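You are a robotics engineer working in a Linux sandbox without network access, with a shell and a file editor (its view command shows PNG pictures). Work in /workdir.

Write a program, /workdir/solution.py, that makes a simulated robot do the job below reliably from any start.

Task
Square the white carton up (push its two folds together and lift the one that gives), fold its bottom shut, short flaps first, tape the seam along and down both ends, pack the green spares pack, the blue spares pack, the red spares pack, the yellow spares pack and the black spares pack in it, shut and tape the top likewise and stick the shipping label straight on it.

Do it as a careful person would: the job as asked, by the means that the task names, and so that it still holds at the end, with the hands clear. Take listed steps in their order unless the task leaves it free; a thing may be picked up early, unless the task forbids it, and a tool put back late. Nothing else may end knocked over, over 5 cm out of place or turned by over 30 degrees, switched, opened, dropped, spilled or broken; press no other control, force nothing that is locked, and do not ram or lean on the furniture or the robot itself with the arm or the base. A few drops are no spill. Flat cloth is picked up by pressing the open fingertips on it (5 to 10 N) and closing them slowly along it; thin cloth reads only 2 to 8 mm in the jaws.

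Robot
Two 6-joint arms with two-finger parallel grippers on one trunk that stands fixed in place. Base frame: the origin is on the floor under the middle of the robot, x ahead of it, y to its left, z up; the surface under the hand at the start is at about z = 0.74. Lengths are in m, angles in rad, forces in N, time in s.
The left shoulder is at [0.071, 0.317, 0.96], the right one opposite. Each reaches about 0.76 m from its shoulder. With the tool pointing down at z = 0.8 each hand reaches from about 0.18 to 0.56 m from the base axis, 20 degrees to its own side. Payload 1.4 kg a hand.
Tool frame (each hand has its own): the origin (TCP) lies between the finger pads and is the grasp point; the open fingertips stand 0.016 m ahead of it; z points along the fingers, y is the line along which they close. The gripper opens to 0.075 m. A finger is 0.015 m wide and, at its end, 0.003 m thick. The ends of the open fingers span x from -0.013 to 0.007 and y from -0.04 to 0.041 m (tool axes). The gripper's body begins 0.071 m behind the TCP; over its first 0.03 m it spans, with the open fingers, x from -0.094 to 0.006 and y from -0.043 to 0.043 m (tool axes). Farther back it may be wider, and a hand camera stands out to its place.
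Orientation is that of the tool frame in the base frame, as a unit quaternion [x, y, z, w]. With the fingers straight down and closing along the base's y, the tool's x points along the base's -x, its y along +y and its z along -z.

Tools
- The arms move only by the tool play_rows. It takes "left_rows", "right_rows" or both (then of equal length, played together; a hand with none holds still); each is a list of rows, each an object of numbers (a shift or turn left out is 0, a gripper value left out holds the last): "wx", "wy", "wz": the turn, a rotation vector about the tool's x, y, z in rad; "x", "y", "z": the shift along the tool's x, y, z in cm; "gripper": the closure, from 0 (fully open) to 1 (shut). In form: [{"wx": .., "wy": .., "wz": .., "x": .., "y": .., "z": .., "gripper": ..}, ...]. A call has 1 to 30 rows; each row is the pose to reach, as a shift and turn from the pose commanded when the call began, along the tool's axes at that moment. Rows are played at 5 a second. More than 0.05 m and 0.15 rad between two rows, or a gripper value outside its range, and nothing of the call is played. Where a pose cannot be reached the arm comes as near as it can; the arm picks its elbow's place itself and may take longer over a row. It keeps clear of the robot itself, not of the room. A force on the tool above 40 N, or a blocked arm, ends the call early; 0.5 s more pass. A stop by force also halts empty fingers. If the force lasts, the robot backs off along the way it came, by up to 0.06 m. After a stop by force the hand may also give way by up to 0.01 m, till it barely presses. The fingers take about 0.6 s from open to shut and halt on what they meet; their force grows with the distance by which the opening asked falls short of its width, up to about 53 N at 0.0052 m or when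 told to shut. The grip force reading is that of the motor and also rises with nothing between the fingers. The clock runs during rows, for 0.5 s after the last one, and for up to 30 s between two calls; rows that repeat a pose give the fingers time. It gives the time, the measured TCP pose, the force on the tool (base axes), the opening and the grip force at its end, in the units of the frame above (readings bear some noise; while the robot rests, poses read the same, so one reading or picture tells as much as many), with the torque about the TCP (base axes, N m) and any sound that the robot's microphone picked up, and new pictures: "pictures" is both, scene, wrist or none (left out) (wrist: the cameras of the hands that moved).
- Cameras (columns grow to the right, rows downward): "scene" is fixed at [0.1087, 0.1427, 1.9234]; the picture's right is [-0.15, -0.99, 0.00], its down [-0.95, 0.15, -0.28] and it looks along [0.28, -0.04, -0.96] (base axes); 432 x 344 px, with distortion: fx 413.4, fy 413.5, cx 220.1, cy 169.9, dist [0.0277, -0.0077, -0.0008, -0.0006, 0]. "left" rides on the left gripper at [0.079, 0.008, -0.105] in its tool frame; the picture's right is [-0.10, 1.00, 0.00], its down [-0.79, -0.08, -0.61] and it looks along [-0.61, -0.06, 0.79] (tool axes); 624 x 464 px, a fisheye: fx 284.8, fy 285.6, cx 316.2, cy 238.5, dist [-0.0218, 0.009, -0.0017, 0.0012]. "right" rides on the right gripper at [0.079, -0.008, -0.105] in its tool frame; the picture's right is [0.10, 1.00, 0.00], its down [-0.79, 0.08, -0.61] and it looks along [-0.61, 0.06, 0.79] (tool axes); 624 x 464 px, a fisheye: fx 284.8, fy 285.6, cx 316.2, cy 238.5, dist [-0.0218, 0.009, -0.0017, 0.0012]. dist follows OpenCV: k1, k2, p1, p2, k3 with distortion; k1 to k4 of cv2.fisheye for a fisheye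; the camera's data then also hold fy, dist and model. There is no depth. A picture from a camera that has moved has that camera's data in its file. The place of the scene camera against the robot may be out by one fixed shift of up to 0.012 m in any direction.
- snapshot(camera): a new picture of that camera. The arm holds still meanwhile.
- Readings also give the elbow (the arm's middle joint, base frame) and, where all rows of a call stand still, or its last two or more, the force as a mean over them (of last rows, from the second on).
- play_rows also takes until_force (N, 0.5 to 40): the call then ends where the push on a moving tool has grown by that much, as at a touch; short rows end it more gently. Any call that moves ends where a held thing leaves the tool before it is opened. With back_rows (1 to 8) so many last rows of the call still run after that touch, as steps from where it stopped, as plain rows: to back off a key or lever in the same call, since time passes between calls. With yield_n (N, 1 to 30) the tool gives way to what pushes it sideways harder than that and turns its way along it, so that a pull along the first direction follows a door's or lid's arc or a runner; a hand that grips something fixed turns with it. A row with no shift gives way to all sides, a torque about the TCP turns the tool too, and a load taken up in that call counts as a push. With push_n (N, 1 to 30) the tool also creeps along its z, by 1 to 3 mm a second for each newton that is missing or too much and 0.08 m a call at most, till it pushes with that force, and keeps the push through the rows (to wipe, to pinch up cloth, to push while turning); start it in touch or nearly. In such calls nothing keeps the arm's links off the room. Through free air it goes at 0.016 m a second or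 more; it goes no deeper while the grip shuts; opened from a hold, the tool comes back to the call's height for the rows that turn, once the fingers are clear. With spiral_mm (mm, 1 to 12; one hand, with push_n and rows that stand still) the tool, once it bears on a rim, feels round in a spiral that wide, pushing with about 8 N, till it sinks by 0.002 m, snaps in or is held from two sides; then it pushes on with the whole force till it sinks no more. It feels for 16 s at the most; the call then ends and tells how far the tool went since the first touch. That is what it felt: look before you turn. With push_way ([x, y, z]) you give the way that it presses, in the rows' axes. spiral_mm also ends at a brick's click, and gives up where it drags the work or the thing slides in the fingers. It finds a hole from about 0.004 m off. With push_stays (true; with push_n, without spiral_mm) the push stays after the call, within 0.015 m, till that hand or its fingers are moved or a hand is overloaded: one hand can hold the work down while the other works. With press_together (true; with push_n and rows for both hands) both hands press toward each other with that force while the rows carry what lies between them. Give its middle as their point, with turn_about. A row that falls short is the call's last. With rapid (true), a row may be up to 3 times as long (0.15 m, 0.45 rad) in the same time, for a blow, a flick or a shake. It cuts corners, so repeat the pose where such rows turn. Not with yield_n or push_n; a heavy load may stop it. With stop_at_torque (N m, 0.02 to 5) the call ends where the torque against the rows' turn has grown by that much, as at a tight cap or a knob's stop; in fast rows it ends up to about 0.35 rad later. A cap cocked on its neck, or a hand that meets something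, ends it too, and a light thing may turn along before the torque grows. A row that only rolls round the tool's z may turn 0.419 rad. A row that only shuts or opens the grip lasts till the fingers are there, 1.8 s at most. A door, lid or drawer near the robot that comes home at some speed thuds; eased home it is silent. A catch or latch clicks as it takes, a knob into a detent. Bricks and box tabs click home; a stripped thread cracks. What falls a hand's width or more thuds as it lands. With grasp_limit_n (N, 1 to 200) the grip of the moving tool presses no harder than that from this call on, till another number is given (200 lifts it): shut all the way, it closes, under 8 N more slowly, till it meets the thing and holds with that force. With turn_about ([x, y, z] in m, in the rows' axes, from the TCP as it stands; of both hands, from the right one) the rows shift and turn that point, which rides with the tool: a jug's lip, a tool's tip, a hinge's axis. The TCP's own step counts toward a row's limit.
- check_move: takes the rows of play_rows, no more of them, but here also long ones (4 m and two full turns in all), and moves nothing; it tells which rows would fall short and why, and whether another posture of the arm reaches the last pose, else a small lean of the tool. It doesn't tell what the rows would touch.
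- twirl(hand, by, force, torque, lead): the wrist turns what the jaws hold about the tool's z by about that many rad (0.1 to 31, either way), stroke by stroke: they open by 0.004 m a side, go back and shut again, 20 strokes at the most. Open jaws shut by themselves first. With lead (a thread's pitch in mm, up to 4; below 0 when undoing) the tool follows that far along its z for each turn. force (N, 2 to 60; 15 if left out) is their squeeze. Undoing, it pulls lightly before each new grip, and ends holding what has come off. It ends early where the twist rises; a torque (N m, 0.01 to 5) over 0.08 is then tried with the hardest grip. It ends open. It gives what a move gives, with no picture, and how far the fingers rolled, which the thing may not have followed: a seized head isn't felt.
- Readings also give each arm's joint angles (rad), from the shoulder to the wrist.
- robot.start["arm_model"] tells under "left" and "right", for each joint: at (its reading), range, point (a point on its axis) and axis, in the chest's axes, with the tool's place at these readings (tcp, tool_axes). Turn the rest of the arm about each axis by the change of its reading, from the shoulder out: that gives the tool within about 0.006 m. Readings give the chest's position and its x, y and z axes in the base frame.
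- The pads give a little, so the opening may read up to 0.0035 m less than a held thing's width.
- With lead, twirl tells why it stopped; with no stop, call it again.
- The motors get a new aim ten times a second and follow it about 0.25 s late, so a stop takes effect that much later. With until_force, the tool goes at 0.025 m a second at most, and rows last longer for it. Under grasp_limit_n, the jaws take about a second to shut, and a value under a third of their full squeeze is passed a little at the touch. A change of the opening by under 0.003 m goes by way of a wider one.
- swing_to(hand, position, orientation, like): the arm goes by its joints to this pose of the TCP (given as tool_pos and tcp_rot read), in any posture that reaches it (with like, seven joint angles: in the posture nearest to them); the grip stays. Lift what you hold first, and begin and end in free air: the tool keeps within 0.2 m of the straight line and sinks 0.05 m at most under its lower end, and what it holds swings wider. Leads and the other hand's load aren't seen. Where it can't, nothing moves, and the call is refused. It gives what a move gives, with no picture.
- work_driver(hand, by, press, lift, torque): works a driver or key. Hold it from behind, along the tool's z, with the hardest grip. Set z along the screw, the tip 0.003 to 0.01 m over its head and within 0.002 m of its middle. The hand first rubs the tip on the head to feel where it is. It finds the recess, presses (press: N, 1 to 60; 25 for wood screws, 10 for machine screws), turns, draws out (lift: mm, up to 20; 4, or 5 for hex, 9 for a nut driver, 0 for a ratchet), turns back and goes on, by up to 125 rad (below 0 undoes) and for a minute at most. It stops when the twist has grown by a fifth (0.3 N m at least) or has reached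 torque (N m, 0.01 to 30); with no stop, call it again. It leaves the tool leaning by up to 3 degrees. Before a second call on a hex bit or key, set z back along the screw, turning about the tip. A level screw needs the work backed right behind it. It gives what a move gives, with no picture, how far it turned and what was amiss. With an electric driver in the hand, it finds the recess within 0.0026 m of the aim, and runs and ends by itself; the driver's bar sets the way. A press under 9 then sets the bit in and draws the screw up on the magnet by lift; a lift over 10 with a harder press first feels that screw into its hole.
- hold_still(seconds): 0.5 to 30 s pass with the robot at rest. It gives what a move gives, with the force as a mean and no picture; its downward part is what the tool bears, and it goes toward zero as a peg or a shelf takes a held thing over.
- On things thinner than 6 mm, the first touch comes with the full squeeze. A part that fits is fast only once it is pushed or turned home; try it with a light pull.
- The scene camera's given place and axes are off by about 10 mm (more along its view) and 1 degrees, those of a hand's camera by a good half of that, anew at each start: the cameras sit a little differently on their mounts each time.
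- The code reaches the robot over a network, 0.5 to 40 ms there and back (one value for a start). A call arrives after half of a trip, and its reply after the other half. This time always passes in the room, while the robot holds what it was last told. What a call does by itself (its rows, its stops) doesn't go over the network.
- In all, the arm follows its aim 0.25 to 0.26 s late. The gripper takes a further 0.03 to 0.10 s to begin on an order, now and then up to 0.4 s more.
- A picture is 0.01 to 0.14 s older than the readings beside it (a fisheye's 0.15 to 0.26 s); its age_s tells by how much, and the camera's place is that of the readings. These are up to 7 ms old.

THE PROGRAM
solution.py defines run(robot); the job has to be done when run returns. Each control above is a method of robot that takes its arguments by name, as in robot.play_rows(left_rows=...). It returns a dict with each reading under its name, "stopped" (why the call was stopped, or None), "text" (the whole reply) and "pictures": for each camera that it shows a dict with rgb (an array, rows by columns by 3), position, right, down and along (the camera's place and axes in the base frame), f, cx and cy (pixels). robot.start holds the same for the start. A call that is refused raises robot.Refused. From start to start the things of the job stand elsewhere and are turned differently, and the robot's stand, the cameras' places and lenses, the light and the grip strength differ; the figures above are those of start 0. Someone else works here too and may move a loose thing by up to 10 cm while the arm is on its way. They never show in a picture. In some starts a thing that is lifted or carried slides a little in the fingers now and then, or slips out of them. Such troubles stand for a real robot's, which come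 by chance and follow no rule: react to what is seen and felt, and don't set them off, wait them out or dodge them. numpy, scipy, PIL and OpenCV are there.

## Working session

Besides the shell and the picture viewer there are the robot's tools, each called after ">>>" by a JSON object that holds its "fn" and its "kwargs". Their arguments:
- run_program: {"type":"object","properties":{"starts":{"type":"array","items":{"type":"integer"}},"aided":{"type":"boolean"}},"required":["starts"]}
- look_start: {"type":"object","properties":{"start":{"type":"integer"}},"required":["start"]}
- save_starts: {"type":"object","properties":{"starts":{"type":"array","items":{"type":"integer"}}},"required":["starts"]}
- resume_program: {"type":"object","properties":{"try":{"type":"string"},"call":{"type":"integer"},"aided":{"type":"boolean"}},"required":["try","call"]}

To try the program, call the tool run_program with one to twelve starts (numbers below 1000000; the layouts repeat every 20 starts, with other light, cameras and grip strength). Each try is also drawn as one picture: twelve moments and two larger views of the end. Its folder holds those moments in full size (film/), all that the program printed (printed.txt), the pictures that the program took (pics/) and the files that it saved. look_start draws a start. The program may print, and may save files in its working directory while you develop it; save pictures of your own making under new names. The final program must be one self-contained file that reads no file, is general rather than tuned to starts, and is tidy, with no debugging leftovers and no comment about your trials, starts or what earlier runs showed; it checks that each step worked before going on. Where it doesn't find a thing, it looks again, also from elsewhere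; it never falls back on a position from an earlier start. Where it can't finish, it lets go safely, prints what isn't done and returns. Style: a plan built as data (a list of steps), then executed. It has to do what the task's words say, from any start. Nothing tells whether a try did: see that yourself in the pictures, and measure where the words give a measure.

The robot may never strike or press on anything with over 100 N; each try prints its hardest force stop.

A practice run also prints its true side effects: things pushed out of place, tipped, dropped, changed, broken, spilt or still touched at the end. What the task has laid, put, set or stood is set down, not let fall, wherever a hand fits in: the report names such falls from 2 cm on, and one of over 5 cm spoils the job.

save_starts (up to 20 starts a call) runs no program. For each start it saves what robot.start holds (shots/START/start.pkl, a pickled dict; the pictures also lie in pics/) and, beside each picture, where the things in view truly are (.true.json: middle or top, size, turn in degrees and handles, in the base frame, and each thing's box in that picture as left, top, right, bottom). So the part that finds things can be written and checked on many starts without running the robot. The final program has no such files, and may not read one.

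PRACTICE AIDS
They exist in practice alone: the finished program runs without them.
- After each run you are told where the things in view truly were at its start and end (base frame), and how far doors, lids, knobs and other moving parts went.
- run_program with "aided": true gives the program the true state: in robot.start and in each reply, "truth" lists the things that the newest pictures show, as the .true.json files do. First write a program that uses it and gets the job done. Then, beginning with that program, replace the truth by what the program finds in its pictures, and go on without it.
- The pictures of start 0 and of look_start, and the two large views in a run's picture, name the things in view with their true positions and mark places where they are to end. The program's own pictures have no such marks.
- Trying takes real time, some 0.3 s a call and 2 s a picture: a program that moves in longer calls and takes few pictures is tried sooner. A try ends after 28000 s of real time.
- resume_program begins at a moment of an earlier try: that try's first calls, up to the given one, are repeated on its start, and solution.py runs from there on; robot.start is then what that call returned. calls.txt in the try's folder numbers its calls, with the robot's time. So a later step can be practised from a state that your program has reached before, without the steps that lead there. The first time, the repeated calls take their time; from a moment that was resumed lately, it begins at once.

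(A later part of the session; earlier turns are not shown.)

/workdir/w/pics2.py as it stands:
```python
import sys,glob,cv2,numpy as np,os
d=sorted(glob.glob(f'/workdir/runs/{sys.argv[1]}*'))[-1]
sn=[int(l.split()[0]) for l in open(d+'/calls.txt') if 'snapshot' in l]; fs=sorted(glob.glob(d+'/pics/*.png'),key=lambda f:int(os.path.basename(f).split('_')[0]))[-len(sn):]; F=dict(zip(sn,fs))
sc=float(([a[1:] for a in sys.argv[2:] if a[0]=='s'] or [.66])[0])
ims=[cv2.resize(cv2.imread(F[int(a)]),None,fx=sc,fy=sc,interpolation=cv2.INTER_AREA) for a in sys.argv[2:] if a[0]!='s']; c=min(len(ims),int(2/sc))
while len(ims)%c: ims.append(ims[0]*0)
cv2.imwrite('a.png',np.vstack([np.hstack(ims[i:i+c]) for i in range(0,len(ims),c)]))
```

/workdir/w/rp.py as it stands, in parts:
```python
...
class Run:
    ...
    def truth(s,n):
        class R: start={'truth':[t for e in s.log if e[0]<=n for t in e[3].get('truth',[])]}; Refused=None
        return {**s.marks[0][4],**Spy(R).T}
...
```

```bash
cd /workdir/w; cat > gun.py <<'E'
from rp import *
R=Run(sys.argv[1]); last=None
for e in R.log:
    if int(sys.argv[2])<=e[0]<=int(sys.argv[3]) and 'right_tool_pos' in e[3]:
        T=R.truth(e[0]); t=T['red tape gun']; k=(t['centre'],T['inside']['top'])
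        if k!=last: print(e[0],e[3]['clock'],e[3]['right_tool_pos'],e[3]['right_gripper_width'],t['centre'],t['yaw'],t.get('tilt'),t.get('foot_top_z'),t.get('handles'),T['inside']['top'],e[3].get('heard'))
        last=k
E
python gun.py 105_start95 82 90;  python gun.py 105_start95 222 300;python gun.py 104_start88 236 244; awk '/^== 8/,/TROUBLE the left/' ../runs/105_start95/trace.txt | cut -c1-150 | tail -42
```

```text
82 150.3 [0.4047, -0.1764, 0.772] 0.0218 [0.464, -0.156, 0.769] 2.0 0 [0.74, 0.798] [[0.371, -0.177, 0.769]] [0.367, 0.297, 0.828] None
83 151.4 [0.4046, -0.1759, 0.8083] 0.0218 [0.463, -0.156, 0.804] 2.0 0 [0.774, 0.833] [[0.371, -0.177, 0.803]] [0.367, 0.297, 0.828] None
84 153.3 [0.3513, -0.2049, 0.812] 0.0 [0.449, -0.175, 0.769] 1.0 0 [0.74, 0.798] [[0.355, -0.193, 0.769]] [0.367, 0.297, 0.828] None
222 455.3 [0.2849, -0.2477, 0.8414] 0.0467 [0.323, -0.282, 0.769] -60.0 0 [0.74, 0.798] [[0.261, -0.209, 0.769]] [0.462, -0.038, 0.921] None
225 458.0 [0.2825, -0.246, 0.7636] 0.0218 [0.322, -0.282, 0.769] -60.0 0 [0.74, 0.798] [[0.261, -0.209, 0.769]] [0.462, -0.038, 0.921] None
226 459.1 [0.2848, -0.2449, 0.8012] 0.0218 [0.323, -0.28, 0.806] -60.0 1 [0.776, 0.836] [[0.262, -0.208, 0.806]] [0.462, -0.038, 0.921] None
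227 465.8 [0.4763, -0.2471, 1.1224] 0.0218 [0.458, -0.263, 1.077] 178.0 81 [0.92, 1.234] [[0.472, -0.246, 1.169]] [0.462, -0.038, 0.921] None
228 467.8 [0.4787, -0.2557, 1.126] 0.0218 [0.468, -0.259, 1.078] 87.0 92 [0.913, 1.243] [[0.466, -0.265, 1.173]] [0.462, -0.038, 0.921] None
231 471.1 [0.4924, -0.2736, 1.0392] 0.0218 [0.482, -0.282, 0.992] 85.0 91 [0.83, 1.155] [[0.479, -0.28, 1.088]] [0.462, -0.038, 0.921] None
232 473.1 [0.4911, -0.2495, 1.037] 0.0218 [0.481, -0.259, 0.989] 87.0 92 [0.824, 1.153] [[0.478, -0.264, 1.084]] [0.462, -0.038, 0.921] None
233 479.6 [0.4839, -0.198, 1.1092] 0.0218 [0.474, -0.203, 1.064] 83.0 93 [0.898, 1.229] [[0.47, -0.211, 1.158]] [0.462, -0.038, 0.921] rip, rip, rip, rip
234 482.9 [0.4785, -0.1394, 1.0763] 0.0218 [0.468, -0.129, 1.033] 89.0 92 [0.869, 1.196] [[0.466, -0.165, 1.121]] [0.462, -0.038, 0.921] rip, rip
235 483.9 [0.4784, -0.1394, 1.0763] 0.0218 [0.468, -0.129, 1.032] 89.0 92 [0.869, 1.196] [[0.466, -0.165, 1.121]] [0.462, -0.038, 0.921] None
237 486.9 [0.4783, -0.139, 1.0761] 0.0218 [0.468, -0.128, 1.032] 89.0 92 [0.868, 1.196] [[0.466, -0.165, 1.12]] [0.457, -0.039, 0.921] None
238 491.4 [0.4783, -0.1389, 1.0761] 0.0218 [0.468, -0.128, 1.032] 89.0 92 [0.868, 1.196] [[0.466, -0.165, 1.12]] [0.456, -0.039, 0.921] None
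240 498.8 [0.4519, 0.15, 1.102] 0.0218 [0.446, 0.103, 1.078] -83.0 93 [0.923, 1.233] [[0.437, 0.18, 1.133]] [0.455, -0.039, 0.921] rip, rip, rip
241 500.9 [0.4496, 0.2058, 1.0537] 0.0218 [0.445, 0.153, 1.046] -84.0 92 [0.924, 1.168] [[0.436, 0.244, 1.07]] [0.455, -0.039, 0.921] None
243 507.0 [0.4499, 0.2055, 1.0533] 0.0218 [0.445, 0.153, 1.046] -84.0 92 [0.924, 1.168] [[0.436, 0.245, 1.069]] [0.456, -0.039, 0.921] None
244 513.5 [0.4671, 0.2237, 1.0234] 0.0218 [0.456, 0.177, 1.006] -87.0 91 [0.866, 1.146] [[0.452, 0.263, 1.046]] [0.46, -0.042, 0.921] rip, rip, rip
245 515.4 [0.4648, 0.2329, 1.0169] 0.0218 [0.458, 0.181, 0.996] -87.0 92 [0.853, 1.138] [[0.455, 0.266, 1.037]] [0.46, -0.042, 0.921] None
246 516.7 [0.4648, 0.2332, 1.0164] 0.0218 [0.458, 0.181, 0.995] -87.0 91 [0.853, 1.137] [[0.455, 0.267, 1.037]] [0.454, -0.04, 0.921] None
247 521.6 [0.4645, 0.2334, 1.0159] 0.0218 [0.458, 0.182, 0.995] -87.0 91 [0.853, 1.137] [[0.455, 0.267, 1.036]] [0.454, -0.04, 0.921] None
248 524.5 [0.4634, 0.217, 1.0855] 0.0218 [0.456, 0.188, 1.037] -81.0 92 [0.872, 1.203] [[0.452, 0.229, 1.123]] [0.454, -0.04, 0.921] snap
249 527.5 [0.4759, 0.1257, 1.196] 0.0 [0.515, 0.045, 0.789] 136.0 90 [0.676, 0.903] [[0.582, -0.021, 0.772]] [0.465, -0.137, 0.921] thud
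288 598.6 [0.3202, -0.2194, 0.9807] 0.0 [0.521, 0.044, 0.79] 133.0 89 [0.676, 0.903] [[0.585, -0.024, 0.772]] [0.465, -0.137, 0.921] None
289 602.7 [0.4516, -0.2907, 0.892] 0.0595 [0.521, 0.044, 0.789] 133.0 90 [0.676, 0.903] [[0.585, -0.024, 0.772]] [0.465, -0.137, 0.921] None
293 605.4 [0.4584, -0.2635, 0.8907] 0.0595 [0.521, 0.044, 0.789] 133.0 90 [0.676, 0.903] [[0.585, -0.024, 0.772]] [0.468, -0.132, 0.921] None
294 606.5 [0.4617, -0.267, 0.8928] 0.0676 [0.521, 0.044, 0.789] 133.0 90 [0.676, 0.903] [[0.585, -0.024, 0.772]] [0.469, -0.133, 0.921] None
236 457.2 [0.3378, -0.2963, 0.7712] 0.0219 [0.369, -0.338, 0.769] -70.0 0 [0.74, 0.798] [[0.321, -0.256, 0.769]] [0.474, -0.079, 0.921] None
237 458.3 [0.3402, -0.2969, 0.8067] 0.0218 [0.371, -0.337, 0.803] -70.0 1 [0.773, 0.834] [[0.322, -0.255, 0.804]] [0.474, -0.079, 0.921] None
238 465.6 [0.4654, -0.2643, 1.1741] 0.0218 [0.466, -0.276, 1.107] 143.0 82 [0.943, 1.27] [[0.48, -0.27, 1.201]] [0.474, -0.079, 0.921] None
239 467.0 [0.4735, -0.2932, 1.1496] 0.0218 [0.483, -0.297, 1.081] 91.0 91 [0.916, 1.245] [[0.483, -0.304, 1.175]] [0.474, -0.079, 0.921] None
240 468.0 [0.4735, -0.2932, 1.1495] 0.0218 [0.483, -0.297, 1.08] 91.0 91 [0.916, 1.245] [[0.483, -0.304, 1.175]] [0.474, -0.079, 0.921] None
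242 470.5 [0.4757, -0.3119, 1.0848] 0.0 [0.483, -0.297, 1.08] 91.0 91 [0.916, 1.245] [[0.483, -0.304, 1.175]] [0.473, -0.078, 0.921] thud
#232 t=473 roll:274 R e[-2  7  1] F[-4 -8 -3] w21.8 m0.31 L e[-6 -1 -5] F[-4  4 25] w74.9 m0.37  
#234 t=483 roll:274 R e[ 1 -1  0] F[ 0 -2  5] w21.8 m0.51 L e[-5  3 -6] F[-1  0 26] w74.9 m0.37 rip, rip 
   roller 5.3
#237 t=487 tape_seam:328 L e[-1  0 -1] F[ 4 -1  1] w75.0 m0.28  
#239 t=492 stand_by:268 L e[-3 -2 -3] F[4 0 2] w0.0 m0.57  
#241 t=501 tape_seam:330 R e[ 4 11 -2] F[-1 -5  3] w21.8 m0.44  
#242 t=505 tape_seam:331 L e[-2  2 -6] F[0 0 1] w0.0 m0.53  
#243 t=507 tape_seam:332 L e[-3  3 -4] F[-1  4 24] w0.0 m0.66  
#245 t=515 roll:274 R e[-1  1  5] F[-3 -8 -4] w21.8 m0.18 L e[ 0  3 -3] F[-3  3 23] w0.0 m0.66  
#246 t=517 tape_seam:334 L e[ 0 -2 -1] F[-2  2 -2] w0.0 m0.53  
#247 t=522 stand_by:268 L e[ 0 -1  1] F[-1  0  1] w0.0 m0.54  
#248 t=524 tape_seam:336 R e[1 3 5] F[-5 -9 -4] w21.8 m0.25 snap 
#249 t=528 put:91 R e[0 0 0] F[-2 -4 -4] w0.0 m0.48 thud stopped in row 7 (right hand): the held thing left the tool; the commanded pose is now the me
TROUBLE the move was stopped: stopped in row 7 (right hand): the held thing left the tool; the commanded pose is now the measured one
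#252 t=533 rest:36 L e[ 0  1 -2] F[3 0 1] w0.0 m0.15 R e[ 6 -2 -1] F[2 0 1] w0.0 m0.17  
#253 t=537 recover:235 R e[-1 -2 -4] F[-1 -3  0] w0.0 m0.39  
   search 0.50 red
   fit [13.] 1
#257 t=546 recover:235 R e[-1  0  0] F[-3  0  1] w0.0 m0.18  
   search 0.35 red
#261 t=555 recover:235 R e[ 2 -2 -2] F[0 0 0] w0.0 m0.47  
   search 0.48 red
   fit [11.] 1
#264 t=560 rest:36 R e[ 2 -3 -1] F[2 0 2] w0.0 m0.17  
#265 t=564 recover:235 R e[ 0 -4 -1] F[-1 -4  0] w0.0 m0.38  
   search 0.50 red
   fit [20.] 1
#270 t=576 locate:124 L e[ 1  0 -2] F[0 1 1] w0.0 m0.25 R e[-2  0 -1] F[1 0 0] w0.0 m0.51  
   fit [52.] 2   #273 misfit 0.054 on flaps 90 [ 0.469 -0.081] -2.0
   fit [94.] 2   #273 misfit 0.000 on flaps 90 [ 0.467 -0.142] -0.4
   taped 0.00
#274 t=580 is_taped:294 L e[-2 -1  1] F[-4 -2  0] w0.0 m0.27 R e[-1  1  1] F[ 2 -2  1] w0.0 m0.08  
   taped 0.00
#280 t=591 locate:124 L e[-2  1 -1] F[-1  0  2] w0.0 m0.31 R e[ 0 -3 -2] F[0 3 1] w0.0 m0.36  
   fit [113.] 2   #283 misfit 0.001 on flaps 90 [ 0.469 -0.134] -0.1
#284 t=593 locate:124 L e[-5  2  0] F[ 0 -1  2] w0.0 m0.17 R e[-1 -2 -1] F[ 0 -2  0] w0.0 m0.32  
   fit [97.] 2   #287 misfit 0.001 on flaps 90 [ 0.467 -0.135] -0.4
#289 t=603 clamp:109 L e[0 1 0] F[ 0  1 -1] w60.2 m0.04 R e[-6  3  0] F[0 0 0] w59.5 m0.69  
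   #292 misfit 0.000 on flaps 90 [ 0.467 -0.135] -0.4
#293 t=605 clamp:111 L e[ 1 -2  0] F[-4 13  0] w60.2 m-0.02 R e[ 1  1 -1] F[  3 -10  -1] w59.5 m0.61  
#293 t=605 slide:155 L e[ 1 -2  0] F[-4 13  0] w60.2 m-0.02 R e[ 1  1 -1] F[  3 -10  -1] w59.5 m0.61  
TROUBLE the left hand does not reach [0.435 0.068 0.876]
```

```bash
cd /workdir/w; sed -n '/^class Frame/,/^def /p' ../src/a_base.py; sed -n '/^def make_pack/,/^def make_gun/p;/^def make_feeder/,/^def make_sheet/p;/^def patch/,/^def ring/p' ../src/e_world.py; grep -n "CARRY_GRASPS\|fallen" ../src/[a-n]_*.py | cut -c1-140
```

```text
def patch(half_x, half_y, x=0.0, y=0.0, rim=1.0):
    """Points that fill a rectangle, or a band this wide along the inside of its rim."""
    points = grid(*(np.linspace(-half, half, 1 + int(half / 0.001)) for half in (half_x, half_y))).reshape(-1, 3)
    return points[(np.abs(points[:, :2]) > [half_x - rim, half_y - rim]).any(1)] + [x, y, 0]


def ring(inner, outer, middle):
def make_pack(colour, face="label"):
    """A spares pack with its label, its base or a side up."""
    length, width, height = size = np.take(PACKS[colour], (0, 2, 1) if face == "side" else (0, 1, 2))
    return Thing([resting(size)], [(resting(size), "not table", "table")],
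                 [(colour, height, patch(length / 2, width / 2, rim=0.005)),
                  ("pale" if face == "label" else colour, height, patch(length / 2 - 0.008, width / 2 - 0.008)),
                  ("table", height / 2, patch(length / 2 + 0.025, width / 2 + 0.025, rim=0.012))], range(0, 180, 8), width, 0.7)


def make_gun():
def make_feeder():
    """The label feeder, x along the offered label from that label's middle and away from its free end."""
    label = block(LABEL, (0, 0, FEEDER_TOP))
    return Thing([resting((0.118, 0.12, FEEDER_TOP), 0.027), label], [(label, "card", "not card")],
                 [("pale", FEEDER_TOP, patch(0.055, 0.036, rim=0.006)), ("black", FEEDER_TOP, patch(0.008, 0.05, 0.07)),
                  ("black", FEEDER_TOP, np.r_[patch(0.04, 0.006, 0.02, 0.048), patch(0.04, 0.006, 0.02, -0.048)]),
                  ("pale", FEEDER_TOP, patch(0.008, 0.034, -0.046))], range(-72, 73, 6))


def make_sheet():
../src/e_world.py:129:    """The other ways in which a thing may lie once it has fallen."""
../src/h_poses.py:3:CARRY_GRASPS = [Frame([0.03, 0, ROLL[2]], ry(-rad(tilt)) @ DOWN) for tilt in (0, 15, 30)]
../src/j_job.py:15:        self.held, self.fallen, self.stowed, self.blocked, self.tape_runs = {}, {}, {}, [], []
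../src/j_job.py:119:                fallen = Frame(p, R @ grasp.R.T).then(-grasp.p)
../src/j_job.py:120:                self.part_with(arm, standing(*fallen.p[:2], fallen.yaw))
../src/j_job.py:121:                self.fallen[name] = arm
../src/k_table.py:66:        if job.carry(arm, "gun", (frame for frame in places if handy(frame, 0.012)), CARRY_GRASPS):
../src/k_table.py:233:    for name, arm in list(job.fallen.items()):
../src/k_table.py:239:        del job.fallen[name]
../src/k_table.py:246:    if not at_home() and job.carry(job.right, "gun", [job.gun_home], CARRY_GRASPS):
../src/l_carton.py:83:        raise Trouble("the carton has fallen flat again")
```

```bash
cd /workdir/w; grep -l "^class Frame" ../src/*.py; sed -n '/^class Frame/,/^def /p' ../src/[a-e]_*.py;  sed -n '/^def block/,/^def patch/p' ../src/e_world.py
```

```text
../src/b_body.py
class Frame:
    """A place and axes in the base frame."""

    def __init__(self, p, R=np.eye(3)):
        self.p, self.R = np.array(p, float), R
        self.yaw = np.arctan2(R[1, 0], R[0, 0])

    def __call__(self, points):
        return np.asarray(points, float) @ self.R.T + self.p

    def local(self, points):
        return (np.asarray(points, float) - self.p) @ self.R

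    def then(self, p=(0, 0, 0), R=np.eye(3)):
        return Frame(self(p), self.R @ R)

    def toward(self, other, share):
        return Frame(self.p + share * (other.p - self.p), self.R @ turned(share * rotvec(self.R.T @ other.R)))

    def box(self, size, middle=(0, 0, 0), R=np.eye(3)):
        return np.c_[self.R @ R, self(middle), np.asarray(size) / 2]

    def balls(self, balls):
        return np.c_[self(balls[:, :3]), balls[:, 3]]

    def inverse(self):
        return Frame(-self.p @ self.R, self.R.T)


def standing(x, y, yaw, z=TABLE):
def block(size, middle=(0, 0, 0)):
    """The eight corners of a box."""
    return (np.indices((2, 2, 2)).reshape(3, -1).T - 0.5) * size + middle


def resting(size, x=0.0, y=0.0):
    return block(size, (x, y, size[2] / 2))


def corners_of(box, margin=0.0):
    return Frame(box[:, 3], box[:, :3])(block(2 * (box[:, 4] + margin)))


def drum(middle, radius, heights, count=20):
    return np.array([middle + rz(a) @ [radius, 0, z] for a in np.arange(count) * 2 * np.pi / count for z in heights])


def grid(xs, ys, z=0.0):
    return np.stack(np.broadcast_arrays(np.asarray(xs)[:, None], ys, z), -1)


def patch(half_x, half_y, x=0.0, y=0.0, rim=1.0):
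```

```bash
cd /workdir/w; grep -h "taped\|roller" ../runs/105_start*/trace.txt | tr -d '\n' | sed 's/   roller//g; s/   taped/ T/g'; echo; awk '/^== 8/,/^== 9/' ../runs/105_start88/trace.txt | cut -c1-150 | tail -12; python - <<'E'
from rp import *
R=Run('105_start88'); print([k for k in R.file if 260<k<278])
E
python pics2.py 105_start88 265 266 269 270 276 277 s.6
```

```text
 -2.3 1.4 T 0.99 -7.0 3.4 T 1.00 -10.0 1.0 T 1.00 -9.8 2.5 T 1.00 -1.0 3.6 T 1.00 -1.9 0.5 T 0.94 1.0 1.0 T 1.00 -6.8 5.6 T 1.00 2.3 0.6 T 1.00 0.0 0.5 T 1.00 2.0 2.8 T 1.00 -7.1 1.5 T 1.00 1.4 1.0 T 1.00 -6.9 5.4 T 1.00 2.9 0.0 T 0.78#267 t=553 is_taped:294 L e[ 0  0 -2] F[ 0  0 -1] w0.0 m0.30 R e[1 0 0] F[-2  3  0] w46.7 m0.24   T 0.83 T 0.89 -4.8 3.5 T 1.00 -8.3 5.3 T 0.00#274 t=580 is_taped:294 L e[-2 -1  1] F[-4 -2  0] w0.0 m0.27 R e[-1  1  1] F[ 2 -2  1] w0.0 m0.08   T 0.00 T 0.00#304 t=632 is_taped:294 L e[ 1 -2  4] F[-2 -2  1] w68.3 m0.29 R e[ 1  0 -2] F[1 0 0] w67.6 m0.07   T 0.00 T 0.00#334 t=683 is_taped:294 L e[-1  0  3] F[2 0 1] w68.3 m0.31 R e[0 0 0] F[-2  2 -2] w67.6 m0.12   T 0.00 T 0.00#361 t=728 is_taped:294 L e[0 0 0] F[ 0  1 -2] w60.2 m0.30 R e[0 1 0] F[-1  2 -2] w59.5 m0.12   T 0.00 T 0.00#388 t=777 is_taped:294 L e[-3 -2  3] F[-1 -1  0] w60.2 m0.28 R e[ 1  1 -1] F[-1  3 -1] w59.5 m0.08   T 0.00
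#261 t=540 put:97 R e[4 0 1] F[ 0  0 -2] w46.7 m0.20  
#263 t=550 locate:124 L e[ 0 -1 -1] F[-1 -1  0] w0.0 m0.30 R e[-2  2  0] F[ 0 -2 -1] w46.7 m0.22  
   fit [132.] 2   #266 misfit 0.003 on flaps 95 [ 0.47  -0.094] 0.8
   taped 0.78
#267 t=553 is_taped:294 L e[ 0  0 -2] F[ 0  0 -1] w0.0 m0.30 R e[1 0 0] F[-2  3  0] w46.7 m0.24  
   taped 0.83
TROUBLE the tape does not cover the seam and both ends
#272 t=560 rest:36 L e[-1 -1  0] F[3 0 2] w0.0 m0.22 R e[-1  0  0] F[2 0 0] w46.7 m0.21  
#274 t=566 locate:124 L e[ 0 -1 -2] F[0 0 2] w0.0 m0.30 R e[-2  0 -1] F[0 0 2] w46.7 m0.23  
   fit [145.] 2   #277 misfit 0.002 on flaps 95 [ 0.47  -0.094] 0.7
   taped 0.89
== 9 tape the bottom  box(+3 -10 +0.7) lab(+3 -0 +0.4)gre(-2 +0 -0.7)yel(-1 +3 +1.7)bla(-2 +0 -1.4)blu(-1 +3 +0.0)red(-0 +2 +1.0) gun(-0 +2 +1.1) bbf=
[265, 266, 269, 270, 276, 277]
```

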